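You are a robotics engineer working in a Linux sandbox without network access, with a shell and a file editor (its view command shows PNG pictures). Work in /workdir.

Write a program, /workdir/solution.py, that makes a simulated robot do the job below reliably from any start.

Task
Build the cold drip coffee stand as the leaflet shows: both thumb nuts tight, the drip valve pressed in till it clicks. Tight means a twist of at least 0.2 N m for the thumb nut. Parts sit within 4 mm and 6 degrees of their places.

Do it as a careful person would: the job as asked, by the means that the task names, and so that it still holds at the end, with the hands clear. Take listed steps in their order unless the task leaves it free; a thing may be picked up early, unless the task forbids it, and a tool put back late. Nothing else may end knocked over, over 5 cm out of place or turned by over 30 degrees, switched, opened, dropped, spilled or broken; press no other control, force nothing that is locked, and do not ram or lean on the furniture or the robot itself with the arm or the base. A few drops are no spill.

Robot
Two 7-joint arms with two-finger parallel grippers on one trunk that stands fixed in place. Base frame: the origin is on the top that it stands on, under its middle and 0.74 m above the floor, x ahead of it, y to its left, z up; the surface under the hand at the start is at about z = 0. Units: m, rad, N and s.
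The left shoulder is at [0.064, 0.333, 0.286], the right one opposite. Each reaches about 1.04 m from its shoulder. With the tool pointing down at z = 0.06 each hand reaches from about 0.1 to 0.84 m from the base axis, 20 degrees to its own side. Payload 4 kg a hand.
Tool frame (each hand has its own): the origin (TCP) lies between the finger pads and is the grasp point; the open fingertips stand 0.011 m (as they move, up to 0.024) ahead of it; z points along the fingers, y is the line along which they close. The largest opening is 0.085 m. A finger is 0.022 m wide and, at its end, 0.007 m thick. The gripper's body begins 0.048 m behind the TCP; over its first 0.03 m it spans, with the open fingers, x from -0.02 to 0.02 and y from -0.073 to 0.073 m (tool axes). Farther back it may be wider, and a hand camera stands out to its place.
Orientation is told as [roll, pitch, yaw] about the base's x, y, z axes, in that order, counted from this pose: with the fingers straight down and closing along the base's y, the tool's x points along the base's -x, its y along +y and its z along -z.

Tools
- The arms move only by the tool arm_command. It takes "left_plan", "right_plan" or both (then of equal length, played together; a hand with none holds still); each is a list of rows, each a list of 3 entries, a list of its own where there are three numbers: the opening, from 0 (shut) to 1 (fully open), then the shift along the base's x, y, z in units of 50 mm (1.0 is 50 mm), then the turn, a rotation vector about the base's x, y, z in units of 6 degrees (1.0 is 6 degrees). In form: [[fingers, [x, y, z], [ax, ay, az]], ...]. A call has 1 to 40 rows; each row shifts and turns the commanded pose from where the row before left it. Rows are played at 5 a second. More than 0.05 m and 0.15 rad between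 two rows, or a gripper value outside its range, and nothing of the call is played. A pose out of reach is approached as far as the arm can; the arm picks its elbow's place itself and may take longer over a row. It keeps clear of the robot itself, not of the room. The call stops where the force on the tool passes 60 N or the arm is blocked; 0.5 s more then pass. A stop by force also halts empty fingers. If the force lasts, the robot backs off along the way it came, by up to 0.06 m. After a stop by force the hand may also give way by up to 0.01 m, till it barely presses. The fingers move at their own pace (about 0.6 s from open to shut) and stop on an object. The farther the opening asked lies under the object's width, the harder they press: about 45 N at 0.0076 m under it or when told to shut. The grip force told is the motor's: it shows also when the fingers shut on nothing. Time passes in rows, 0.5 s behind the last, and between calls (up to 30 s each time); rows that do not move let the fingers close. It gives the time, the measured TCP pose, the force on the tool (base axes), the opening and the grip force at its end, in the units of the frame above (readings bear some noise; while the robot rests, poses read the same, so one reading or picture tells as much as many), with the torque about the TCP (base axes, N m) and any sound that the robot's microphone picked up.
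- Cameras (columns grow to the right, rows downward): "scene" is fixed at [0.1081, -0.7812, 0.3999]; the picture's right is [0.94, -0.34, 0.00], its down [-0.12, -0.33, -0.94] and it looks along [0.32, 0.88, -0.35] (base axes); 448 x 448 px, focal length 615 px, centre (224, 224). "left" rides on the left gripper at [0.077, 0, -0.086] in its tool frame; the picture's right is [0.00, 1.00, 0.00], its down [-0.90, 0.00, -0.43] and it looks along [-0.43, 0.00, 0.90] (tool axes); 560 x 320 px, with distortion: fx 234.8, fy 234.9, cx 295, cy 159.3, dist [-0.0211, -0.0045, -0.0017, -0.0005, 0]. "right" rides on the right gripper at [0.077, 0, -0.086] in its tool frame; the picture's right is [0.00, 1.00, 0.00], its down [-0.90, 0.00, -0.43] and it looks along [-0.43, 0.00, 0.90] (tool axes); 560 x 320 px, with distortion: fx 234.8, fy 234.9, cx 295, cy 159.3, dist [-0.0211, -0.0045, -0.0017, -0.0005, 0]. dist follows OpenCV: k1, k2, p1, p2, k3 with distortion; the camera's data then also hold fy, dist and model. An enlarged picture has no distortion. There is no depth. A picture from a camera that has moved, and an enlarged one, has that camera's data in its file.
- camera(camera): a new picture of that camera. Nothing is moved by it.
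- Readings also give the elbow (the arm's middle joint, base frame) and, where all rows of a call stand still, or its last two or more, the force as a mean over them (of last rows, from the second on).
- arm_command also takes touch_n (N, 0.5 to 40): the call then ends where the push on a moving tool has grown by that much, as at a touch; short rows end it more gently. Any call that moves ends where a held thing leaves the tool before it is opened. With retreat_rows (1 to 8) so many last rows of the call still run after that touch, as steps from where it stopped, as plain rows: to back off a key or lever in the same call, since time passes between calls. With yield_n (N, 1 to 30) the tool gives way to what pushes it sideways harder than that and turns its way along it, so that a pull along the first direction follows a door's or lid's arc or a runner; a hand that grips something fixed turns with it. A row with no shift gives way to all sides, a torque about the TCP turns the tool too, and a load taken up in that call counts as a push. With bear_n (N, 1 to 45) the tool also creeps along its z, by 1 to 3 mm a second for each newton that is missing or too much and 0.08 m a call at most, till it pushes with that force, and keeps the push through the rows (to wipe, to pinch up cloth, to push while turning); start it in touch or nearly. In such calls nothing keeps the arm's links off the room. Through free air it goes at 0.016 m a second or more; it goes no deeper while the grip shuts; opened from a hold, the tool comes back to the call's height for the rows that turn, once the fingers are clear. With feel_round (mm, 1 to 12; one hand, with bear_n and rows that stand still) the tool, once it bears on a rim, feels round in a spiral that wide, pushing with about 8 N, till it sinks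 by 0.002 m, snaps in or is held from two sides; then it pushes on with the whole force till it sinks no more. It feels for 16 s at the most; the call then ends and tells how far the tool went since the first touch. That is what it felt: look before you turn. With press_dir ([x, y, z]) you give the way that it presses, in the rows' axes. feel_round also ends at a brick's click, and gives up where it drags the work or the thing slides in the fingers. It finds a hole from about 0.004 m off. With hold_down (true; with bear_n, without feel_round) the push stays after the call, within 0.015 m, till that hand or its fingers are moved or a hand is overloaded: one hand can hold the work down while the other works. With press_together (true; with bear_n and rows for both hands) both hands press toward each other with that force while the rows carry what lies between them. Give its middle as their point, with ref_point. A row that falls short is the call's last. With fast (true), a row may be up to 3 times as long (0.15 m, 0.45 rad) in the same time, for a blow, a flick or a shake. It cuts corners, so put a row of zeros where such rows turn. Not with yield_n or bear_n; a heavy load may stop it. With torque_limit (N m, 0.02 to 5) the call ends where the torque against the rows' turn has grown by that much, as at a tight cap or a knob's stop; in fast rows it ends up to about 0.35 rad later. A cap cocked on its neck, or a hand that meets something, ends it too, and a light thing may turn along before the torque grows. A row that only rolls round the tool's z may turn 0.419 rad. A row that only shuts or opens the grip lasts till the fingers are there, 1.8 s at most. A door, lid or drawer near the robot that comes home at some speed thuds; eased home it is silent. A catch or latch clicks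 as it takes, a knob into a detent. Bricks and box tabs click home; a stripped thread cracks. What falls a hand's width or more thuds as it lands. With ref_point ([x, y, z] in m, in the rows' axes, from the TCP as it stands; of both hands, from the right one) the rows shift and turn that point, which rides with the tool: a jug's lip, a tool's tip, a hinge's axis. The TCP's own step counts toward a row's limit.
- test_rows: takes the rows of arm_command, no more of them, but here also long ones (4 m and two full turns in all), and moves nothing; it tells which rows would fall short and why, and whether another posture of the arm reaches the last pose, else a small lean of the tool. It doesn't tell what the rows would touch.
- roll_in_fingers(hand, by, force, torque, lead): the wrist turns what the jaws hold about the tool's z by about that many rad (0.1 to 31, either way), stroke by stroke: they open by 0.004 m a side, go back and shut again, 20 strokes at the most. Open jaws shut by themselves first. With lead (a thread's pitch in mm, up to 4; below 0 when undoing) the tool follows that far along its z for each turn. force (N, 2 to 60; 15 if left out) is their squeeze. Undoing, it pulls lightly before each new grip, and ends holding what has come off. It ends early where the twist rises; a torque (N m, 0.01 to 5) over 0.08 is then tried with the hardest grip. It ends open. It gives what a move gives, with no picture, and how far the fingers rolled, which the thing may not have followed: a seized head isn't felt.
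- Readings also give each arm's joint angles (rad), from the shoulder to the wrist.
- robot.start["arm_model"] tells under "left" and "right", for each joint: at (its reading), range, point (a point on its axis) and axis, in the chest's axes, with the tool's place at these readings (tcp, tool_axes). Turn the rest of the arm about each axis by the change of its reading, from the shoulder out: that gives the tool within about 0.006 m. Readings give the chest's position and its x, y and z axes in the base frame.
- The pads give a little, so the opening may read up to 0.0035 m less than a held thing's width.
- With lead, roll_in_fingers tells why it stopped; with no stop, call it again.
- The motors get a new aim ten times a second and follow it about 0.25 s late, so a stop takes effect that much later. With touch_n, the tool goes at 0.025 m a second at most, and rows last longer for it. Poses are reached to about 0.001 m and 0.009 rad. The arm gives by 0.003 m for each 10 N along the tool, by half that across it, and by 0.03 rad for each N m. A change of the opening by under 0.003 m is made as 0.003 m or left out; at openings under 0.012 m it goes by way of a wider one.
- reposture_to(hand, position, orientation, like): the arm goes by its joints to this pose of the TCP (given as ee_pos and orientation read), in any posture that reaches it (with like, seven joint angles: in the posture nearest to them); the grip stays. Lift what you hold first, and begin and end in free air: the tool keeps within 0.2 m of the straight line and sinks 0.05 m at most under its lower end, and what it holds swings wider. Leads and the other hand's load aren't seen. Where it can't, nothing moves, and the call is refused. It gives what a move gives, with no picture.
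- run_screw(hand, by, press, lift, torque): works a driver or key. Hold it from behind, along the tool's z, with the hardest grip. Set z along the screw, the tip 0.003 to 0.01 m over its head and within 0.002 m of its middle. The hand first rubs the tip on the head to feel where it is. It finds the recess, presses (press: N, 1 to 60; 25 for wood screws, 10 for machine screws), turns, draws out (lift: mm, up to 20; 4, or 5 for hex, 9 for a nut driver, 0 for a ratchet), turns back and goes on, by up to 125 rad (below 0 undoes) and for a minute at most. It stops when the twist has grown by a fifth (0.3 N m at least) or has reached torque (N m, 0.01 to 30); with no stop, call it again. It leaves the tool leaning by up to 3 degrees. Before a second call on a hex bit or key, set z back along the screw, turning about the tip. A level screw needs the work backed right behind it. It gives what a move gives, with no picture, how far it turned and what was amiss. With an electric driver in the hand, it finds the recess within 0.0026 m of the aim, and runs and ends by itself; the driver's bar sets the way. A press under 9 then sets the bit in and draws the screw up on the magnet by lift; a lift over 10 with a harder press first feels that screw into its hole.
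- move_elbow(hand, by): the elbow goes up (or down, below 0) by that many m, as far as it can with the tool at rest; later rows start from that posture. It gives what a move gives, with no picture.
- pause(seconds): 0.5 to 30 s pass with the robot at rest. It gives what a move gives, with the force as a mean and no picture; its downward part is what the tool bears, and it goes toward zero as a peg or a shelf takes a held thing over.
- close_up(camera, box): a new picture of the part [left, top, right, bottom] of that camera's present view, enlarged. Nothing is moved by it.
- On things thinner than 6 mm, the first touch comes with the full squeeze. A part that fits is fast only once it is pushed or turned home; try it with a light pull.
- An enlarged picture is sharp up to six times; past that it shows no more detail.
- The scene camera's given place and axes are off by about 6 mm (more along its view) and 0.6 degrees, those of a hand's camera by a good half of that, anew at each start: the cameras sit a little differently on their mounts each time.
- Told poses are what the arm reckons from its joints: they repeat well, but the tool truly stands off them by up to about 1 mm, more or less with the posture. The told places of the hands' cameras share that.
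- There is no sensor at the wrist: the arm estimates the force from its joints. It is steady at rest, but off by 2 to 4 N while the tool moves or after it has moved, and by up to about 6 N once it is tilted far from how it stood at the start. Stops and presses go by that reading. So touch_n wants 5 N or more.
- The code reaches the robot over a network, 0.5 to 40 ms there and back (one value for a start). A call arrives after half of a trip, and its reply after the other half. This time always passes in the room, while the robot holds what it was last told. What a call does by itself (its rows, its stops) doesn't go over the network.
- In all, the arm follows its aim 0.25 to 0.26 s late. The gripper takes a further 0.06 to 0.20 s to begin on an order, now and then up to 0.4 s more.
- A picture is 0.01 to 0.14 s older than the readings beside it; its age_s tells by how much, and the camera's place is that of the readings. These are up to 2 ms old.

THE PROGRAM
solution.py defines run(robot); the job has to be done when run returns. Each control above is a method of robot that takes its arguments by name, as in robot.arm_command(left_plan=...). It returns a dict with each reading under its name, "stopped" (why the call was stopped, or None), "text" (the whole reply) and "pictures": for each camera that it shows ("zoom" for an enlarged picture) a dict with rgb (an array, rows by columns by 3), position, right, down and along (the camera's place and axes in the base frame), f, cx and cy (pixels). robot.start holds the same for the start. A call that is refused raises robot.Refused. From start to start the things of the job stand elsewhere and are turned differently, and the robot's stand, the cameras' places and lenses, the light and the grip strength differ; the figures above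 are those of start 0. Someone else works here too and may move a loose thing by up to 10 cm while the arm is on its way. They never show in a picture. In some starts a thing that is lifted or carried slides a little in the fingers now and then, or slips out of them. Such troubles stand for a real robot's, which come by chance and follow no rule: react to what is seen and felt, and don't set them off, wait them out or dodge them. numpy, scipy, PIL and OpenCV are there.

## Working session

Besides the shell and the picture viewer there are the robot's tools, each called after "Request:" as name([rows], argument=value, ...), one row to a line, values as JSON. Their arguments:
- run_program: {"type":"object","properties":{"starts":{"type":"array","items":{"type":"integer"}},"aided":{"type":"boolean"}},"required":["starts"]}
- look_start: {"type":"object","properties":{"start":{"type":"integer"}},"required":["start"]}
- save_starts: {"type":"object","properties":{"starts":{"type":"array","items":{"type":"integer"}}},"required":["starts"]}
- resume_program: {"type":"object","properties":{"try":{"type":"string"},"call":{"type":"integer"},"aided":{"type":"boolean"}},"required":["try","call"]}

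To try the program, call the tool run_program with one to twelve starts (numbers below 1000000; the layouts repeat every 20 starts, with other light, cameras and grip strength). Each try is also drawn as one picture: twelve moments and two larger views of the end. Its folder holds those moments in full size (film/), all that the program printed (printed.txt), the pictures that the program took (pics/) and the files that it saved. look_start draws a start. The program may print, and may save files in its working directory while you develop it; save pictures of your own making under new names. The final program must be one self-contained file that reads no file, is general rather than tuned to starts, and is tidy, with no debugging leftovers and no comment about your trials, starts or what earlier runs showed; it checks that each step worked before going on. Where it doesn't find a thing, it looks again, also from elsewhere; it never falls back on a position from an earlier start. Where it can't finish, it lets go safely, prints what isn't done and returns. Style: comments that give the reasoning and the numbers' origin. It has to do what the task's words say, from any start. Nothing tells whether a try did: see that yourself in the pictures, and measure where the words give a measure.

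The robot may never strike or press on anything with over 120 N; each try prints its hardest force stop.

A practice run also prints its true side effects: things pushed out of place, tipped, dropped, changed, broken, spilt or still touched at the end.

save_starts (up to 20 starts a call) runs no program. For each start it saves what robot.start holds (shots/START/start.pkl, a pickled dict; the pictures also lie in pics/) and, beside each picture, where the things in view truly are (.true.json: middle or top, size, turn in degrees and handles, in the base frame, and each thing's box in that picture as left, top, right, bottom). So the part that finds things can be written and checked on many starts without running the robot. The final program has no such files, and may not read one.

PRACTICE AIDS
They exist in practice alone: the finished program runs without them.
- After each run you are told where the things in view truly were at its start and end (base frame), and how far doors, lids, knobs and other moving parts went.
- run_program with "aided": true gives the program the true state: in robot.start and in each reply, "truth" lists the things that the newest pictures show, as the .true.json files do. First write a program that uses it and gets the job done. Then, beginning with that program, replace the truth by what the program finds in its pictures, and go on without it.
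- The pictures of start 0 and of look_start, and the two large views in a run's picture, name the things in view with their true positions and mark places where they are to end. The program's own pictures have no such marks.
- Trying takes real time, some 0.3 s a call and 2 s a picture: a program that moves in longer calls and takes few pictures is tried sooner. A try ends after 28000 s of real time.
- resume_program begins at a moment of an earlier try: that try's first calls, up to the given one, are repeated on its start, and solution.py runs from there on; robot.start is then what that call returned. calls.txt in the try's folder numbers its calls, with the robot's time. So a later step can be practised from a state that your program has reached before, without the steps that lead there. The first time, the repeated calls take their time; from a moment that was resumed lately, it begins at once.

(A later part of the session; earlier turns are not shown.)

View /workdir/tmp/m.png

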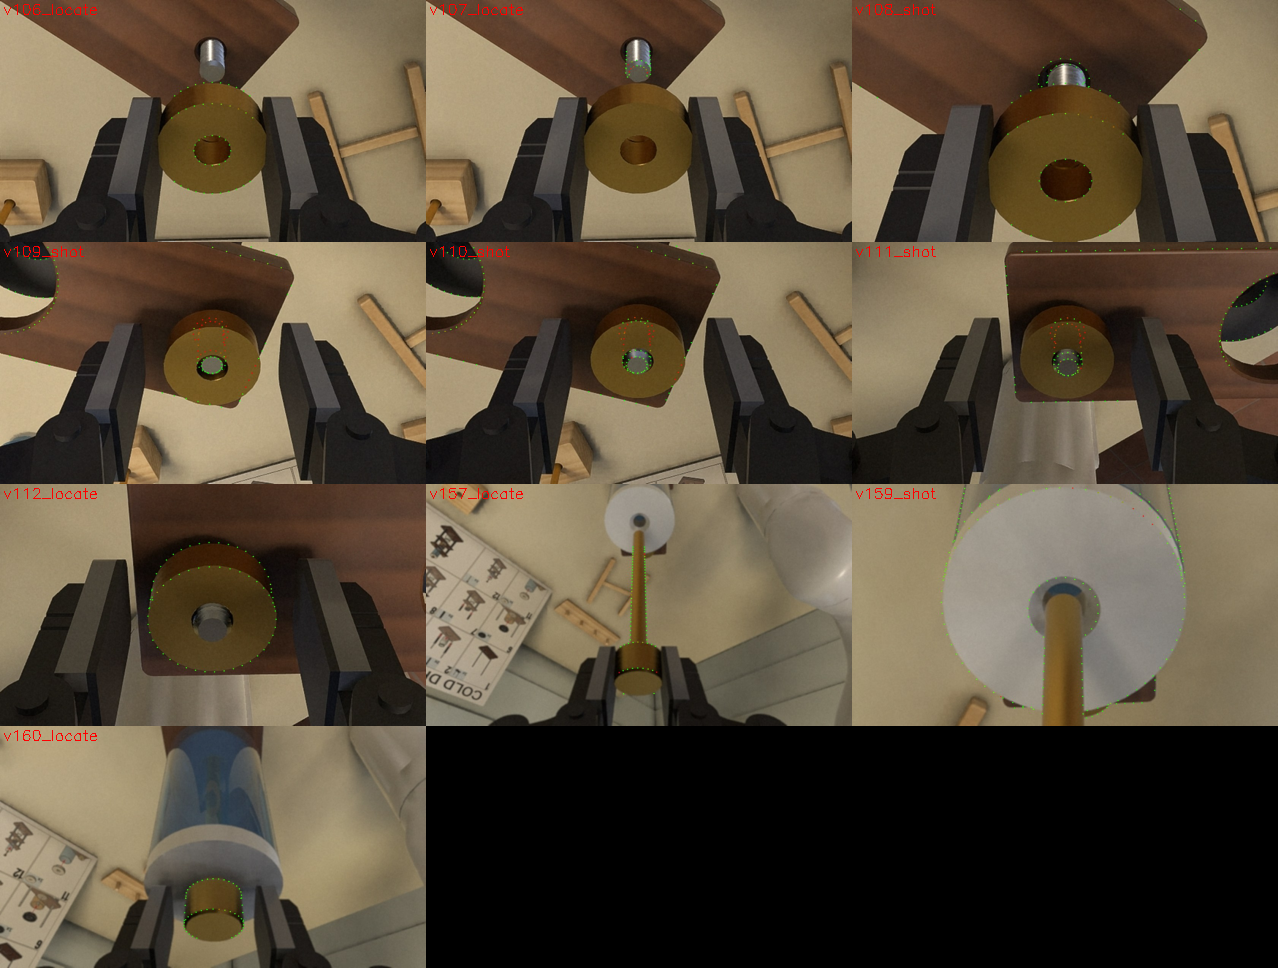

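```bash
cd /workdir && ls && wc -l src/* && cat build.sh && cat src/a_geometry.py src/b_parts.py
```

```text
__pycache__
bak
build.sh
dv.py
lib0.py
meas.py
mont.py
pics
runs
shots
solution.py
src
start0
tmp
  278 src/a_geometry.py
  143 src/b_parts.py
  392 src/c_vision.py
  211 src/d_motion.py
   75 src/dev.py
   34 src/dev_collect.py
   91 src/e_plan.py
  118 src/f_task.py
  359 src/g_job.py
 1701 total
#!/bin/bash
cd /workdir; cat src/[a-h]_*.py "$@" > solution.py; python3 -m py_compile solution.py
import contextlib
import functools
import itertools

import cv2
import numpy as np
from scipy import ndimage
from scipy.spatial.transform import Rotation

MM = 1e-3
DEG = np.pi / 180
UP = np.array([0.0, 0.0, 1.0])
HANDS = ("left", "right")


class Trouble(Exception):
    """A step did not work; the text says what was seen or felt."""


# ----------------------------------------------------------------------------
# Frames (4 x 4 matrices) and solids
# ----------------------------------------------------------------------------

def frame(pos=(0, 0, 0), rot=np.eye(3)):
    T = np.eye(4)
    T[:3, :3], T[:3, 3] = rot, pos
    return T


def rot_y(a):
    c, s = np.cos(a), np.sin(a)
    return np.array([[c, 0, s], [0, 1, 0], [-s, 0, c]])


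def rot_z(a):
    c, s = np.cos(a), np.sin(a)
    return np.array([[c, -s, 0], [s, c, 0], [0, 0, 1]])


def rot_of(vector):
    return Rotation.from_rotvec(vector).as_matrix()


def turn_between(A, B):
    """Rotation vector, in base axes, that takes the axes of A to those of B."""
    return Rotation.from_matrix(B[:3, :3] @ A[:3, :3].T).as_rotvec()


def inverse(T):
    return frame(-T[:3, :3].T @ T[:3, 3], T[:3, :3].T)


def apply(T, points):
    return np.asarray(points) @ T[:3, :3].T + T[:3, 3]


def shifted(T, by):
    return frame(T[:3, 3] + by, T[:3, :3])


def standing(x, y, z=0.0, yaw=0.0):
    return frame((x, y, z), rot_z(yaw))


def yaw_of(T):
    return np.arctan2(T[1, 0], T[0, 0])


def lean_of(T):
    return np.arccos(np.clip(T[2, 2], -1, 1))


def with_height(xy, z):
    return np.concatenate([xy, np.full((*xy.shape[:-1], 1), z)], axis=-1)


def unit(v):
    return v / np.maximum(np.linalg.norm(v, axis=-1, keepdims=True), 1e-12)


class Solid:
    """A box, or with a radius a cylinder, round the z axis; it may be bored along that axis."""

    def __init__(self, pose, half, radius=0.0, bore=0.0):
        self.pose, self.half, self.radius, self.bore = pose, np.array(half, float), radius, bore
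        reach = np.abs(pose[:3, :3]) @ (self.half + [radius, radius, 0])
        self.low, self.high = pose[:3, 3] - reach, pose[:3, 3] + reach
        self.size = np.sqrt(self.half @ self.half + radius ** 2)

    def moved(self, T):
        return Solid(T @ self.pose, self.half, self.radius, self.bore)

    def filled(self):
        return Solid(self.pose, self.half, self.radius)

    def distance(self, points):
        p = (points - self.pose[:3, 3]) @ self.pose[:3, :3]
        d = np.abs(p) - self.half
        side = (np.hypot(np.maximum(d[..., 0], 0), np.maximum(d[..., 1], 0))
                + np.minimum(np.maximum(d[..., 0], d[..., 1]), 0) - self.radius)
        if self.bore:
            side = np.maximum(side, self.bore - np.hypot(p[..., 0], p[..., 1]))
        return (np.hypot(np.maximum(side, 0), np.maximum(d[..., 2], 0))
                + np.minimum(np.maximum(side, d[..., 2]), 0))

    def hides(self, eye, points, grow=0.0):
        """Which of the points lie behind this solid, made larger by `grow`, as seen from the eye."""
        o = (eye - self.pose[:3, 3]) @ self.pose[:3, :3]
        d = (points - eye) @ self.pose[:3, :3] + 1e-12

        def within(r):
            a, b = (d[:, :2] ** 2).sum(1), d[:, :2] @ o[:2]
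            root = np.sqrt(np.maximum(b * b - a * (o[:2] @ o[:2] - r * r), 0))
            return (-b - root) / a, (-b + root) / a

        half = self.half + self.radius * np.array([1, 1, 0]) + grow
        ends = np.sort([(-half - o) / d, (half - o) / d], axis=0)
        enters, leaves = np.maximum(ends[0].max(1), 0), np.minimum(ends[1].min(1), 1)
        if self.radius:
            first, last = within(self.radius + grow)
            enters, leaves = np.maximum(enters, first), np.minimum(leaves, last)
        hidden = leaves > enters
        if self.bore > max(grow, 0):
            first, last = within(self.bore - grow)
            hidden &= (first > enters) | (last < leaves)
        return hidden

    def skin(self, step=7 * MM):
        """Points on the surface, closer together than a rod is thick."""
        def span(h):
            return np.linspace(-h, h, int(2 * h / step) + 2)

        hx, hy, hz = self.half
        if self.radius:
            a = np.linspace(0, 2 * np.pi, int(2 * np.pi * self.radius / step) + 5)
            ring = self.radius * np.c_[np.cos(a), np.sin(a)]
            points = [(*p, z) for p in ring for z in span(hz)]
            points += [(*(k * p), z) for p in ring[::2] for k in (0.3, 0.65) for z in (-hz, hz)]
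        else:
            grid = np.array(list(itertools.product(span(hx), span(hy), span(hz))))
            points = grid[np.isclose(np.abs(grid), self.half).any(1)]
        return apply(self.pose, points)


def box(x0, x1, y0, y1, z0, z1, bore=0):
    """Box between these bounds, in mm."""
    low, high = np.array([x0, y0, z0]) * MM, np.array([x1, y1, z1]) * MM
    return Solid(frame((low + high) / 2), np.abs(high - low) / 2, bore=bore * MM)


def cylinder(r, z0, z1, x=0, y=0, bore=0):
    """Cylinder along z, in mm."""
    middle = np.array([x, y, (z0 + z1) / 2]) * MM
    return Solid(frame(middle), (0, 0, abs(z1 - z0) / 2 * MM), r * MM, bore * MM)


def bar(a, b, half_x=0, half_y=0, radius=0):
    """Bar from a to b, in mm; half_x lies as near the x axis as it can."""
    a, b = np.array(a) * MM, np.array(b) * MM
    z = unit(b - a)
    y = unit(np.cross(z, [1, 1e-6, 0]))
    pose = frame((a + b) / 2, np.c_[np.cross(y, z), y, z])
    return Solid(pose, (half_x * MM, half_y * MM, np.linalg.norm(b - a) / 2), radius * MM)


TABLE = box(20, 740, -720, 760, -30, 0)      # as far as things may stand on it


def gap_between(points, solids, most=0.03):
    """Least distance from the points to the solids; more than `most` is of no interest."""
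    low, high = points.min(0) - most, points.max(0) + most
    for solid in solids:
        if (solid.low < high).all() and (solid.high > low).all():
            near = points[((points > solid.low - most) & (points < solid.high + most)).all(1)]
            if len(near):
                most = min(most, solid.distance(near).min())
            if most <= 0:
                break
    return most


# ----------------------------------------------------------------------------
# The hand and the arm
# ----------------------------------------------------------------------------

FULL_OPEN = 0.085
FINGERS_DOWN = np.diag([-1.0, 1.0, -1.0])       # tool axes at orientation 0, 0, 0


def tool_pose(pos, heading, tilt=0.0):
    """The camera looks toward `heading`; a tilt swings the fingers that way too."""
    return frame(pos, rot_z(heading) @ rot_y(-tilt) @ FINGERS_DOWN)


def fingertip(width):
    """How far the tips stand ahead of the TCP. They swing on links of 57 mm."""
    return min(0.024, np.sqrt(0.05715 ** 2 - (width / 2 - 0.0049) ** 2) - 0.032)


def finger_solids(width):
    w, tip = width / 2 / MM, fingertip(width) / MM
    solids = []
    for s in (1, -1):
        solids += [box(-11, 11, s * w, s * (w + 7.5), tip - 38, tip),
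                   box(-9, 9, s * (w + 7), s * (w + 13), tip - 42, tip - 7)]
    return solids


def hand_solids(width):
    """The hand behind its fingers, in the tool frame, as measured in side views of it."""
    w, tip = width / 2 / MM, fingertip(width) / MM
    solids = [box(-20, 20, -22, 22, -62, -48), box(-20, 20, -42, 42, -98, -62),
              cylinder(38, -215, -98),
              bar((76, 0, -89), (87, 0, -113), 13, 13),        # camera
              bar((38, 0, -122), (73, 0, -108), 5, 6),         # its stalk
              box(37, 77, -46, 46, -168, -135),                # sensor head on the wrist
              box(-53, -30, -15, 15, -124, -83)]               # plug housing
    for s in (1, -1):
        knuckle, heel = (0, s * (w + 8), tip - 43), (0, s * (w + 25), tip - 48)
        top = (0, s * (56 + 0.2 * w), -66 - 0.55 * w)
        solids += [bar((0, s * 13, -68), knuckle, 19, 6), bar(knuckle, heel, 14, 7),
                   bar(heel, top, 14, 8), bar(top, (0, s * 30, -80), 14, 8)]
    return solids


class Chain:
    """An arm as a ball shoulder, an elbow and a ball wrist (true to about 1 cm).

    Angles are counted about +z, +y, +z, +y, +z, +y, +z of the arm stretched upward.
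    """

    def __init__(self, start, hand):
        model = start["arm_model"][hand]
        T, points, signs = np.eye(4), [], []
        for i, (point, axis, at) in enumerate(zip(model["point"], model["axis"], model["at"])):
            point, axis = apply(T, point), T[:3, :3] @ axis
            points.append(point)
            signs.append(np.sign(axis[1 if i % 2 else 2]))
            back = rot_of(-at * unit(axis))
            T = frame(point - back @ point, back) @ T
        heights = [points[1][2], points[3][2], points[5][2], apply(T, model["tcp"])[2]]
        self.upper, self.fore, self.hand = np.diff(heights)
        self.shoulder = np.array([*points[0][:2], heights[0]]) + start["chest position"]
        self.signs = np.array(signs)
        self.low, self.high = np.array(model["range"]).T

    def forward(self, a):
        """Tool pose and elbow for these angles."""
        R = rot_z(a[0]) @ rot_y(a[1]) @ rot_z(a[2])
        elbow = self.shoulder + self.upper * R[:, 2]
        R = R @ rot_y(a[3])
        wrist = elbow + self.fore * R[:, 2]
        R = R @ rot_z(a[4]) @ rot_y(a[5]) @ rot_z(a[6] + np.pi)
        return frame(wrist + self.hand * R[:, 2], R), elbow

    def angles(self, T):
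        """Angles with the elbow up; a wrist out of reach is drawn in or pushed out level."""
        d = T[:3, 3] - self.hand * T[:3, 2] - self.shoulder
        span = np.clip(np.linalg.norm(d), 0.2, 0.73)
        out = np.sqrt(max(span ** 2 - d[2] ** 2, 1e-4))
        u, f = self.upper, self.fore
        bend = np.arccos((span ** 2 - u * u - f * f) / (2 * u * f))
        lean = np.arctan2(out, d[2]) - np.arctan2(f * np.sin(bend), u + f * np.cos(bend))
        swing = np.arctan2(d[1], d[0])
        M = (rot_z(swing) @ rot_y(lean + bend)).T @ T[:3, :3] @ rot_z(np.pi)
        return np.array([swing, lean, 0, bend, np.arctan2(M[1, 2], M[0, 2]),
                         np.arccos(np.clip(M[2, 2], -1, 1)), np.arctan2(M[2, 1], -M[2, 0])])

    def limits(self):
        """The joints' ranges, kept off the stretched elbow and the flipped wrist."""
        low, high = self.low.copy(), self.high.copy()
        low[[0, 3, 4, 5]] = -2.5, 0.35, -2.2, 0.15
        high[[0, 4]] = 2.5, 2.2
        return low, high

    def slack(self, a):
        low, high = self.limits()
        return min((a - low).min(), (high - a).min())


# ----------------------------------------------------------------------------
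# The kit. Sizes are in mm, measured in enlarged pictures; z = 0 is a part's underside.
# ----------------------------------------------------------------------------

def ring(r, z, x=0):
    """An edge: rows of point and direction."""
    a = np.linspace(0, 2 * np.pi, int(np.clip(3 * r, 16, 64)), endpoint=False)
    c, s, o = np.cos(a), np.sin(a), np.zeros_like(a)
    return np.c_[(x + r * c) * MM, r * s * MM, o + z * MM, -s, c, o]


def line(a, b, step=3.0):
    a, b = np.array(a, float), np.array(b, float)
    count = int(np.clip(np.linalg.norm(b - a) / step, 3, 40))
    points = np.linspace(a, b, 2 * count + 1)[1::2] * MM
    return np.c_[points, np.tile(unit(b - a), (count, 1))]


def rectangle(x, y, z, corner=3):
    """Four edges, without the rounded corners."""
    return ([line((corner - x, s * y, z), (x - corner, s * y, z)) for s in (1, -1)]
            + [line((s * x, corner - y, z), (s * x, y - corner, z)) for s in (1, -1)])


def outline(*profile):
    """The walls through these pairs of radius and height."""
    return [(*a, *b, 0) for a, b in zip(profile, profile[1:])]


# Colours against the table's, as ranges of log ratios: lightness, redness, yellowness.
BEIGE = (-0.6, 0.4), (-0.04, 0.04), (-0.05, 0.08)
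WOOD = (-1.4, 0.0), (0.12, 0.32), (-0.14, 0.17)
BRASS = (-1.0, 0.5), (-0.22, -0.02), (0.22, 0.8)
ORANGE = (-1.2, -0.3), (-0.03, 0.28), (0.26, 0.75)
BLUE = (-1.0, 0.0), (-0.28, -0.06), (-0.5, -0.16)
BLACK = (-3.0, -0.6), (-0.05, 0.09), (-0.28, 0.06)
WHITE = (-0.15, 0.7), (-0.01, 0.06), (-0.2, -0.09)
STEEL = (-0.5, 0.6), (-0.01, 0.07), (-0.25, -0.1)
GLASS = (-0.45, -0.08), (-0.09, -0.035), (-0.08, 0.02)


class Kind:
    """A shape: solids to keep clear of, and sharp edges and round walls to find in pictures.

    A wall is (radius, z, radius, z, x of its axis); what shows of it is its outline.
    `slices` are the heights at which its cross-section is sought by its colour, and
    `rest` is how high it stands over the table as the kit is laid out.
    """

    def __init__(self, name, solids, edges, walls, colour, slices, rest=0, is_round=True, clear=False):
        self.name, self.solids, self.edges, self.walls = name, solids, edges, walls
        self.colour, self.slices, self.rest = colour, np.array(slices) * MM, rest * MM
        self.round, self.clear = is_round, clear
        self.height = max(s.high[2] for s in solids)
        self.skin = np.vstack([s.skin() for s in solids])
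        self.radius = np.hypot(*self.skin[:, :2].T).max()

    def contour(self, eye):
        """All edges as they would show from this eye (in the shape's own frame)."""
        edges = list(self.edges)
        for r0, z0, r1, z1, x in self.walls:
            east, north, height = eye / MM - [x, 0, 0]
            r = r0 + (r1 - r0) * (height - z0) / (z1 - z0)
            if abs(r) < 0.8 * np.hypot(east, north):
                for side in (1, -1):
                    a = np.arctan2(north, east) + side * np.arccos(r / np.hypot(east, north))
                    c, s = np.cos(a), np.sin(a)
                    edges.append(line((x + r0 * c, r0 * s, z0), (x + r1 * c, r1 * s, z1)))
        return edges


RODS, ROD_TOP = (70, -70), 264
PLATE_TOP, RECESS_FLOOR = 22, 16
FOOT, FLOOR = 16, 20        # cup and tank: the foot that hangs in a shelf's hole, and the floor inside

BASE = Kind("base",
            [box(-95, 95, -55, 55, 0, PLATE_TOP - 0.6)]
            + [cylinder(3.9, PLATE_TOP, ROD_TOP - 1.5, x) for x in RODS]
            + [cylinder(2.9, ROD_TOP - 1.5, ROD_TOP, x) for x in RODS],
            [*rectangle(94.8, 55, PLATE_TOP - 0.6), ring(31.05, PLATE_TOP)]
            + [ring(r, ROD_TOP - z, x) for x in RODS for r, z in ((2.9, 0), (4, 1.5), (3.9, 17))],
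            [(r, z0, r, z1, x) for x in RODS for r, z0, z1 in ((3.85, PLATE_TOP, 246), (4, 247, 262))],
            WOOD, [17], is_round=False)


def sleeve(name, length):
    return Kind(name, [cylinder(9.5, 0, length)], [ring(9.5, 0), ring(9.5, length)],
                [(9.5, 0, 9.5, length, 0)], BLACK, [10, length / 2, length - 3], rest=10)


def beaker(name, height, colour):
    return Kind(name,
                [cylinder(19.5, 0, FOOT), cylinder(27.4, FOOT, FLOOR), cylinder(27.4, FLOOR, height, bore=24.4)],
                [ring(19.5, 0), ring(27.4, FOOT), ring(27.4, height), ring(24.4, height)],
                [(19.5, 0, 19.5, FOOT, 0), (27.4, FOOT, 27.4, height, 0)], colour, [FLOOR + 2, height - 5])


def lid(name, hole, colour):
    return Kind(name, [cylinder(21, 0, 7), cylinder(27.5, 7, 15, bore=hole)],
                [ring(27.5, 7), ring(27.5, 15), ring(hole + 3, 15)], [(27.5, 7, 27.5, 15, 0)],
                colour, [13])


LONG, SHORT = sleeve("long sleeve", 120), sleeve("short sleeve", 85)
CUP, TANK = beaker("grounds cup", 68, ORANGE), beaker("water tank", 101, BLUE)
CUP_LID, TANK_LID = lid("cup lid", 8, BLACK), lid("tank lid", 5, WHITE)
SHELF = Kind("shelf", [box(-88, 88, -28, 28, 0, 10, bore=21)],
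             [*rectangle(88, 28, 10), *rectangle(88, 28, 0), ring(21.5, 10)]
             + [ring(5.5, 10, x) for x in RODS], [], WOOD, [9], rest=12, is_round=False)
JUG = Kind("jug",
           [cylinder(29, 0, 60), cylinder(25.5, 60, 70), cylinder(22.5, 70, 86), cylinder(24, 86, 92, bore=21)],
           [ring(28, 1.3), ring(25.8, 4.4), ring(24, 92), ring(21.3, 92)],
           outline((28.8, 2), (28.8, 60), (22.1, 77.7), (24, 92))
           + outline((25.9, 5), (25.9, 60), (18.8, 78.2), (21.3, 92)), GLASS, [10, 50], clear=True)
FILTER = Kind("filter", [cylinder(22.7, 0, 2), cylinder(2, 2, 33.5), cylinder(5.9, 33.5, 44), cylinder(5, 44, 45)],
              [ring(22.6, 1.2), ring(21, 2), ring(5.9, 33.5), ring(5, 45)],
              [(2, 3, 2, 33, 0), (5.9, 33.5, 5.9, 44, 0)], STEEL, [1])
NUT = Kind("thumb nut", [cylinder(9, 0, 4), cylinder(13.5, 4, 14, bore=4)],
           [ring(13.5, 4), ring(13.5, 14), ring(4.5, 14)], [(13.5, 4, 13.5, 14, 0)], BRASS, [11])
VALVE = Kind("drip valve", [cylinder(4, 0, 108), cylinder(11, 108, 122)],
             [ring(11, 108), ring(11, 121.5)], [(4, 10, 4, 108, 0), (11, 108, 11, 121.5, 0)],
             BRASS, [45, 80, 115], rest=5)
# The leaflet is an A3 board that leans back (toward +y) against a stay.
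LEAFLET = Kind("leaflet", [bar((0, 3, 0), (0, 143, 262), 210, 3), box(-210, 210, 0, 193, 0, 2)],
               [line((-210, 0, 2), (210, 0, 2))]
               + [line((x, 0, 2), (x, 140, 264)) for x in (210, -210)], [], WHITE, [1], is_round=False)


class Thing:
    def __init__(self, kind, pose):
        self.kind, self.pose = kind, pose

    def solids(self):
        return [s.moved(self.pose) for s in self.kind.solids]

    def skin(self):
        return apply(self.pose, self.kind.skin)


def solids_of(things):
    return [s for thing in things for s in thing.solids()]
```

```bash
cd /workdir && cat src/c_vision.py
```

```text
# ----------------------------------------------------------------------------
# Pictures, and fitting known shapes to their edges
# ----------------------------------------------------------------------------

def motion(twist, pivot):
    """The motion that turns by twist[3:] about the pivot and shifts by twist[:3]."""
    R = rot_of(twist[3:])
    return frame(pivot - R @ pivot + twist[:3], R)


def solve(residuals, share, spread, rounds=4, start=None):
    """Least squares that gives outliers little say, for unknowns expected within `spread` of 0.

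    `share` tells how much each residual counts. Returns the unknowns and their standard errors.
    """
    p, unit_steps = np.zeros(len(spread)) if start is None else start / spread, np.eye(len(spread))
    for _ in range(rounds):
        r = residuals(p * spread)
        J = np.column_stack([(residuals((p + 1e-3 * e) * spread) - r) / 1e-3 for e in unit_steps])
        weight = share / (1 + (r / max(1.0, 1.5 * np.median(np.abs(r)))) ** 2)
        inverse_normal = np.linalg.inv(J.T @ (J * weight[:, None]) + unit_steps)
        p = p - inverse_normal @ (J.T @ (weight * r) + p)
    return p * spread, np.sqrt(np.diag(inverse_normal)) * spread


def sample(image, uv):
    """The image's values between its pixels."""
    flat = uv.reshape(-1, 2).astype(np.float32)
    rows = np.resize(flat, (-(-len(flat) // 1024), 1024, 2))
    out = cv2.remap(image, rows, None, cv2.INTER_LINEAR, borderMode=cv2.BORDER_REPLICATE)
    return out.reshape(-1, *image.shape[2:])[:len(flat)].reshape(*uv.shape[:-1], *image.shape[2:])


class View:
    """One undistorted picture, with the camera's pose and what of the robot stands in its way."""

    DIRECTIONS = 12

    def __init__(self, picture, pose, robot_solids):
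        self.rgb = picture["rgb"].astype(np.float32)
        self.f, self.centre = picture["f"], np.array([picture["cx"], picture["cy"]])
        self.size = np.array(self.rgb.shape[1::-1])
        self.pose, self.robot = pose, robot_solids
        self.smooth = cv2.GaussianBlur(self.rgb, (0, 0), 1.0)
        self.slopes = [cv2.Sobel(self.smooth, -1, *axis, scale=1 / 8) for axis in ((1, 0), (0, 1))]
        # Contrast counts against the brightness around, but not against black, which is all grain.
        self.light = cv2.GaussianBlur(self.rgb.mean(2), (0, 0), 3.0) + 30

    def project(self, points, pose=None):
        pose = self.pose if pose is None else pose
        p = (points - pose[:3, 3]) @ pose[:3, :3]
        return p[..., :2] / np.maximum(p[..., 2:], 1e-3) * self.f + self.centre

    def scale(self, points):
        """Pixels per metre at these points."""
        return self.f / np.maximum((points - self.pose[:3, 3]) @ self.pose[:3, 2], 0.02)

    def shows(self, points, screens=(), own=()):
        """Which points are in the picture, and not behind the hand, other things or their own."""
        uv = self.project(points)
        seen = ((uv > 4) & (uv < self.size - 5)).all(1)
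        eye, middle = self.pose[:3, 3], points.mean(0)
        ray, spread = middle - eye, np.linalg.norm(points - middle, axis=1).max() + 5 * MM
        for solids, grow in ((own, -0.3 * MM), (self.robot, 3 * MM), (screens, 1 * MM)):
            for solid in solids:
                part = np.clip((solid.pose[:3, 3] - eye) @ ray / (ray @ ray), 0, 1)
                aside = np.linalg.norm(eye + part * ray - solid.pose[:3, 3])
                if aside < spread + solid.size and seen.any():
                    seen[seen] = ~solid.hides(eye, points[seen], grow)
        return seen

    def floor(self):
        """Where the rays of every fourth pixel meet the table's plane."""
        uv = np.mgrid[2:self.size[1]:4, 2:self.size[0]:4][::-1].transpose(1, 2, 0)
        rays = with_height((uv - self.centre) / self.f, 1.0) @ self.pose[:3, :3].T
        return self.pose[:3, 3] + rays * (self.pose[2, 3] / np.maximum(-rays[..., 2:], 0.1))

    def free_of(self, solids, grow):
        """1 for the pixels that show none of these solids, else 0."""
        free = np.ones(self.floor.shape[:2], np.float32)
        for solid in solids:
            free.flat[solid.hides(self.pose[:3, 3], self.floor.reshape(-1, 3), grow)] = 0
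        return (cv2.resize(free, tuple(self.size)) > 0.7).astype(np.float32)

    def colours(self):
        """Per pixel: lightness, redness and yellowness against the table's, and 1 if not the robot."""
        free = self.free_of(self.robot, 5 * MM)
        logs = np.log(self.smooth + 8)
        table = (free[2::4, 2::4] > 0) & (TABLE.distance(self.floor) < 1 * MM)
        logs -= np.median(logs[2::4, 2::4][table] if table.sum() > 50 else logs[free > 0], axis=0)
        r, g, b = logs.transpose(2, 0, 1)
        return [(r + g + b) / 3, r - 1.5 * g + 0.5 * b, g - b], free

    def likeness(self, colour):
        """Per pixel, how well (0 to 1) it has this colour."""
        off = [np.maximum(np.maximum(low - value, value - high), 0) / soft
               for value, (low, high), soft in zip(self.colours[0], colour, (0.15, 0.02, 0.03))]
        return np.exp(-sum(o * o for o in off))

    def contour(self, things, screens=()):
        """Points on the things' visible edges, the edges' normals in the picture, and their numbers."""
        edges = []
        for thing in things:
            for rows in thing.kind.contour(apply(inverse(thing.pose), self.pose[:3, 3])):
                edges.append(np.c_[apply(thing.pose, rows[:, :3]), rows[:, 3:] @ thing.pose[:3, :3].T,
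                                   np.full(len(rows), len(edges))])
        edges = np.vstack(edges)
        edges = edges[self.shows(edges[:, :3], screens, solids_of(t for t in things if not t.kind.clear))]
        points = edges[:, :3]
        along = (self.project(points + 1e-4 * edges[:, 3:6]) - self.project(points)) / 1e-4
        # An edge that runs along the line of sight has no direction in the picture.
        good = np.linalg.norm(along, axis=1) > 0.15 * self.scale(points)
        return points[good], unit(along[good])[:, ::-1] * [1, -1], edges[good, 6].astype(int)

    @staticmethod
    def contrast(east, south, normal):
        """Colour slope across an edge, less a part of that along it."""
        c, s = normal[..., :1], normal[..., 1:]
        return (np.linalg.norm(east * c + south * s, axis=-1)
                - 0.6 * np.linalg.norm(south * c - east * s, axis=-1))

    def edge_maps(self):
        """For each direction of the normal, how clear (0 to 255) an edge each pixel is."""
        angles = np.arange(self.DIRECTIONS) * np.pi / self.DIRECTIONS
        xx, yy, xy = ((self.slopes[i] * self.slopes[k]).sum(2) for i, k in ((0, 0), (1, 1), (0, 1)))
        across = [np.sqrt(np.abs(c * c * xx + s * s * yy + 2 * c * s * xy)) / self.light
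                  for c, s in zip(np.cos(angles).tolist(), np.sin(angles).tolist())]
        along = np.roll(across, self.DIRECTIONS // 2, axis=0)
        return (255 * clearness(across - 0.6 * along)).astype(np.uint8)

    def edge_scores(self, points, normals, spread):
        """For rows of points, the summed clearness of the best edges within `spread` pixels."""
        uv = np.clip(np.round(self.project(points)), 0, self.size - 1).astype(int)
        n = int(round(spread))
        low, high = np.maximum(uv.min((0, 1)) - n, 0), uv.max((0, 1)) + n + 1
        disc = cv2.getStructuringElement(cv2.MORPH_ELLIPSE, (2 * n + 1, 2 * n + 1))
        maps = np.array([cv2.dilate(m[low[1]:high[1], low[0]:high[0]], disc) for m in self.edge_maps])
        direction = np.round(np.arctan2(normals[:, 1], normals[:, 0]) * len(maps) / np.pi).astype(int)
        return maps[direction % len(maps), uv[..., 1] - low[1], uv[..., 0] - low[0]].sum(1, dtype=int)

    def edges_near(self, points, normals, within):
        """For each point the best edge along its normal: where it is, and how clear (0 to 1)."""
        uv = self.project(points)
        reach = np.maximum(within * self.scale(points), 1.2)[:, None]
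        steps = np.linspace(-1.6, 1.6, 25)
        at = uv[:, None] + (reach * steps)[..., None] * normals[:, None]
        slope = self.contrast(*(sample(s, at) for s in self.slopes), normals[:, None])
        slope /= sample(self.light, uv)[:, None]
        before, here, after = slope[:, :-2], slope[:, 1:-1], slope[:, 2:]
        worth = np.where((here >= before) & (here > after), here, 0) * np.exp(-0.5 * steps[1:-1] ** 2)
        pick = np.arange(len(uv)), worth.argmax(1)
        bend = np.minimum(before[pick] - 2 * here[pick] + after[pick], -1e-9)
        exact = np.clip((before[pick] - after[pick]) / (2 * bend), -0.5, 0.5)
        offset = (steps[1:-1][pick[1]] + exact * (steps[1] - steps[0]))[:, None] * reach
        return uv + offset * normals, clearness(worth[pick])


def clearness(slope):
    """Grain makes slopes of up to 0.008 a pixel; a tenth of contrast makes 0.04."""
    slope = np.maximum(slope - 0.006, 0)
    return slope / (slope + 0.02)


class Match:
    """Edges of things, paired with the edges that a view shows near them when they are `moved`."""

    def __init__(self, view, things, screens, within, moved=np.eye(4)):
        self.view = view
        points, self.normals, edge = view.contour([Thing(t.kind, moved @ t.pose) for t in things], screens)
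        self.points = apply(inverse(moved), points)
        self.found, self.clear = np.zeros((0, 2)), np.zeros(0)
        if len(points):
            self.found, self.clear = view.edges_near(points, self.normals, within)
        # An edge is good to 0.4 pixel, and a shape to 0.2 mm. Along one edge these errors
        # are much alike, so that it counts as six points at the most.
        self.weight = self.clear / np.hypot(0.4, 0.2 * MM * view.scale(points))
        self.share = np.minimum(1, 6 / np.bincount(edge)[edge])

    def residuals(self, moved, camera=None):
        uv = self.view.project(apply(moved, self.points), camera)
        return ((uv - self.found) * self.normals).sum(1) * self.weight


def search(views, things, screens, twists, pivot, count):
    """The best few points of a grid of -1 to 1 times each twist."""
    contours = [(view, *view.contour(things, screens)) for view in views]
    contours = [(view, points[::len(points) // 150 + 1], normals[::len(points) // 150 + 1])
                for view, points, normals, _ in contours if len(points)]
    if not contours:
        return []
    points = np.vstack([c[1] for c in contours])
    travel = np.array([np.linalg.norm(apply(motion(t, pivot), points) - points, axis=1).mean()
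                       for t in twists])
    step = max(1.0 * MM, (np.prod(2 * travel) / 3000) ** (1 / len(twists)))
    axes = [np.linspace(-1, 1, 2 * n + 1) if n else [0] for n in np.round(travel / step).astype(int)]
    grid = np.array(list(itertools.product(*axes)), float)
    motions = grid @ twists
    turns = Rotation.from_rotvec(motions[:, 3:]).as_matrix()
    score = 0
    for view, points, normals in contours:
        moved = (points - pivot) @ turns.transpose(0, 2, 1) + pivot + motions[:, None, :3]
        score = score + view.edge_scores(moved, normals, 0.5 * step * view.scale(points).mean())
    score = score.reshape([len(a) for a in axes])
    peaks = np.flatnonzero(score == ndimage.maximum_filter(score, 3))
    return grid[peaks[np.argsort(-score.flat[peaks])][:count]]


class Fit:
    """A motion of things, how clearly the pictures bear it out (0 to 1), and on how many points."""

    def __init__(self, moved=np.eye(4), support=0.0, points=0, errors=None):
        self.moved, self.support, self.points, self.errors = moved, support, points, errors


def refine(views, things, screens, twists, pivot, p=None):
    """The motion near p times the twists that fits best; the twists are what may be expected."""
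    twists = np.array(twists, float)
    p, errors = np.zeros(len(twists)) if p is None else p, None
    for within in (1.5, 1.0, 0.6, None):
        moved = motion(p @ twists, pivot)
        matches = [Match(view, things, screens, (within or 0.5) * MM, moved) for view in views]
        clear = np.concatenate([m.clear for m in matches])
        if len(clear) < 10:
            return Fit()
        if within:
            p, errors = solve(lambda q: np.concatenate([m.residuals(motion(q @ twists, pivot)) for m in matches]),
                              np.concatenate([m.share for m in matches]), np.ones(len(twists)), 3, p)
    return Fit(moved, clear.mean(), len(clear), errors * np.linalg.norm(twists, axis=1))


def fit(views, things, screens, twists, pivot, count=3):
    """The motion, within the twists, that lays the things' edges best on those of the pictures."""
    twists = np.array(twists, float)
    fits = [refine(views, things, screens, twists, pivot, p)
            for p in search(views, things, screens, twists, pivot, count)]
    return max(fits, key=lambda f: f.support * np.sqrt(f.points), default=Fit())


def track(views, things, screens, usual, utmost, pivot):
    """As fit, for things that are off by the usual, unless the pictures speak for more."""
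    near = refine(views, things, screens, usual, pivot)
    far = fit(views, things, screens, utmost, pivot)
    return far if far.support > near.support + 0.04 and far.points > 0.7 * near.points else near


def on_table(shift, turn=0.0):
    """The ways in which a standing thing can be off."""
    twists = np.diag([shift, shift, 0, 0, 0, turn])
    return twists[twists.any(1)]


def camera_frame(picture):
    axes = np.column_stack([picture[key] for key in ("right", "down", "along")])
    return frame(picture["position"], Rotation.from_matrix(axes).as_matrix())


class Camera:
    """A hand's camera, with its mount as told and the error of that as calibrated."""

    WIDE = [95, 0, 495, 226]        # the part of the picture that the open fingers leave free

    def __init__(self, arm, picture):
        self.arm, self.picture = arm, picture
        self.mount = inverse(arm.pose) @ camera_frame(picture)
        self.error = np.eye(4)

    def foresee(self, T):
        """The view as it would be from this pose of the tool, for telling what would be hidden."""
        return View(self.picture, T @ self.mount @ self.error, self.arm.hand_screens(T))

    def box_round(self, points, margin):
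        """The box, in the camera's own pixels, that holds these points with a margin in m."""
        p = apply(inverse(self.arm.pose @ self.mount @ self.error), points)
        depth = np.maximum(p[:, 2:], 0.03)
        f, size = self.picture["f"], np.array(self.picture["rgb"].shape[1::-1])
        uv = p[:, :2] / depth * f + [self.picture["cx"], self.picture["cy"]]
        low = np.clip((uv - margin * f / depth).min(0), 0, size)
        high = np.clip((uv + margin * f / depth).max(0), 0, size)
        span = size * np.clip(((high - low) / size).max(), 1 / 6, 1)    # sharp up to six times
        low = np.clip((low + high - span) / 2, 0, size - span)
        return np.round(np.r_[low, low + span]).astype(int).tolist()

    def look(self, points=None, margin=8 * MM):
        """A new picture, enlarged to these points if there are any."""
        arm = self.arm
        part = self.WIDE if points is None else self.box_round(points, margin)
        picture = arm.robot.close_up(camera=arm.name, box=part)["pictures"]["zoom"]
        # The camera's axes are told more finely than the tool's orientation.
        tool = frame(arm.pose[:3, 3], camera_frame(picture)[:3, :3] @ self.mount[:3, :3].T)
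        return View(picture, tool @ self.mount @ self.error, arm.screens())

    def calibrate(self, views, base, screens):
        """Finds the mount's error from views of the base all round, and the base with it."""
        middle, matches = base.pose[:3, 3], []
        for view in views:
            slack = np.vstack([on_table(12 * MM, 3 * DEG), [0, 0, 8 * MM, 0, 0, 0]])
            found = fit([view], [base], screens, slack, middle)
            if found.support > 0.5:
                matches.append(Match(view, [base], screens, 0.8 * MM, found.moved))
        if len(matches) < 3:
            return False

        def unpack(p):
            return motion(p[:6], np.zeros(3)), motion(np.array([p[6], p[7], 0, 0, 0, p[8]]), middle)

        def residuals(p):
            error, moved = unpack(p)
            return np.concatenate([m.residuals(shifted(moved, own), m.view.pose @ error)
                                   for m, own in zip(matches, p[9:].reshape(-1, 3))])

        # The mount is off by about 3.5 mm and 0.35 degrees; each pose has a little error of its own.
        spread = np.r_[[3.5 * MM] * 3, [0.35 * DEG] * 3, 10 * MM, 10 * MM, 3 * DEG,
                       [0.15 * MM] * 3 * len(matches)]
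        error, moved = unpack(solve(residuals, np.concatenate([m.share for m in matches]), spread, 8)[0])
        self.error, base.pose = self.error @ error, moved @ base.pose
        return True


# ----------------------------------------------------------------------------
# Seeking things all over the table
# ----------------------------------------------------------------------------

CELL = 2.5 * MM
GROUND = np.mgrid[TABLE.low[0]:TABLE.high[0]:CELL, TABLE.low[1]:TABLE.high[1]:CELL].transpose(1, 2, 0)


def colour_maps(views, colour, heights, explained=()):
    """Over the table, at each height: summed likeness to the colour, and the summed weights."""
    maps = np.zeros((len(heights), *GROUND.shape[:2], 2), np.float32)
    for view in views:
        weight = view.colours[1] * view.free_of(explained, 2 * MM)
        layers = np.dstack([view.likeness(colour) * weight, weight])
        for total, z in zip(maps, heights):
            uv = view.project(with_height(GROUND, z)).astype(np.float32)
            total += cv2.remap(layers, uv, None, cv2.INTER_LINEAR)
    return maps


def table_top(views):
    """The table's extent: as far as rows and columns of cells have its colour."""
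    like, weight = colour_maps(views, BEIGE, [0.0])[0].transpose(2, 0, 1)
    rows, columns = (np.flatnonzero(((like > 0.5 * weight) & (weight > 0.5)).mean(axis) > 0.1)
                     for axis in (1, 0))
    (x0, y0), (x1, y1) = GROUND[rows[0], columns[0]] / MM, GROUND[rows[-1], columns[-1]] / MM
    return box(x0, x1, y0, y1, -30, 0)


def spots(views, kind, rest, table, taken, explained, count):
    """Poses at which the colours are most like the kind's cross-sections, and not like them around."""
    n = int((kind.radius + 0.02) / CELL)
    patch = np.mgrid[-n:n + 1, -n:n + 1].transpose(1, 2, 0) * CELL
    maps = colour_maps(views, kind.colour, rest + kind.slices, explained)
    yaws = np.arange(-135, -44, 4) if kind is LEAFLET else [0] if kind.round else np.arange(0, 180, 6)
    scores = []
    for yaw in np.array(yaws) * DEG:
        score = 0
        for z, layers in zip(kind.slices, maps):
            points = with_height(patch, z) @ rot_z(yaw)
            depth = np.min([s.filled().distance(points) for s in kind.solids
                            if s.low[2] < z < s.high[2]], axis=0)
            for mask, sign in ((depth < -0.5 * MM, 1), ((depth > 3 * MM) & (depth < 14 * MM), -1)):
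                mean = cv2.filter2D(layers, -1, (mask / mask.sum()).astype(np.float32))
                score = score + sign * mean[..., 0] / (mean[..., 1] + 0.2)
        scores.append(score / len(maps))
    best, score = np.argmax(scores, axis=0), np.max(scores, axis=0)
    score[table.distance(with_height(GROUND, -0.015)) > 0] = 0
    for solid in taken:
        score[solid.filled().distance(with_height(GROUND, rest + kind.slices[0])) < 3 * MM] = 0
    peaks = np.argwhere((score == ndimage.maximum_filter(score, 9)) & (score > 0.1))
    peaks = sorted(map(tuple, peaks), key=lambda k: -score[k])[:count]
    return [(standing(*GROUND[k], rest, yaws[best[k]] * DEG), score[k]) for k in peaks]


def detect(views, kind, known, table, fixed):
    """The likeliest place of one more thing of this kind, and how sure that is (0 to 1)."""
    screens = solids_of(known)
    alike = (WHITE, STEEL) if kind.colour in (WHITE, STEEL) else (kind.colour,)
    explained = solids_of(t for t in known if t.kind.colour in alike)
    slack = on_table(0.03 if kind is LEAFLET else 0.012, 0 if kind.round else 5 * DEG)
    best = None, 0.0
    for pose, colour in spots(views, kind, kind.rest, table, screens + fixed, explained, 6):
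        found = fit(views, [Thing(kind, pose)], screens, slack, pose[:3, 3], 2)
        # One whole view of a small part has some 80 points on its edges.
        sure = found.support * np.sqrt(colour * min(1.0, found.points / 150))
        if sure > best[1]:
            best = Thing(kind, found.moved @ pose), sure
    return best
```

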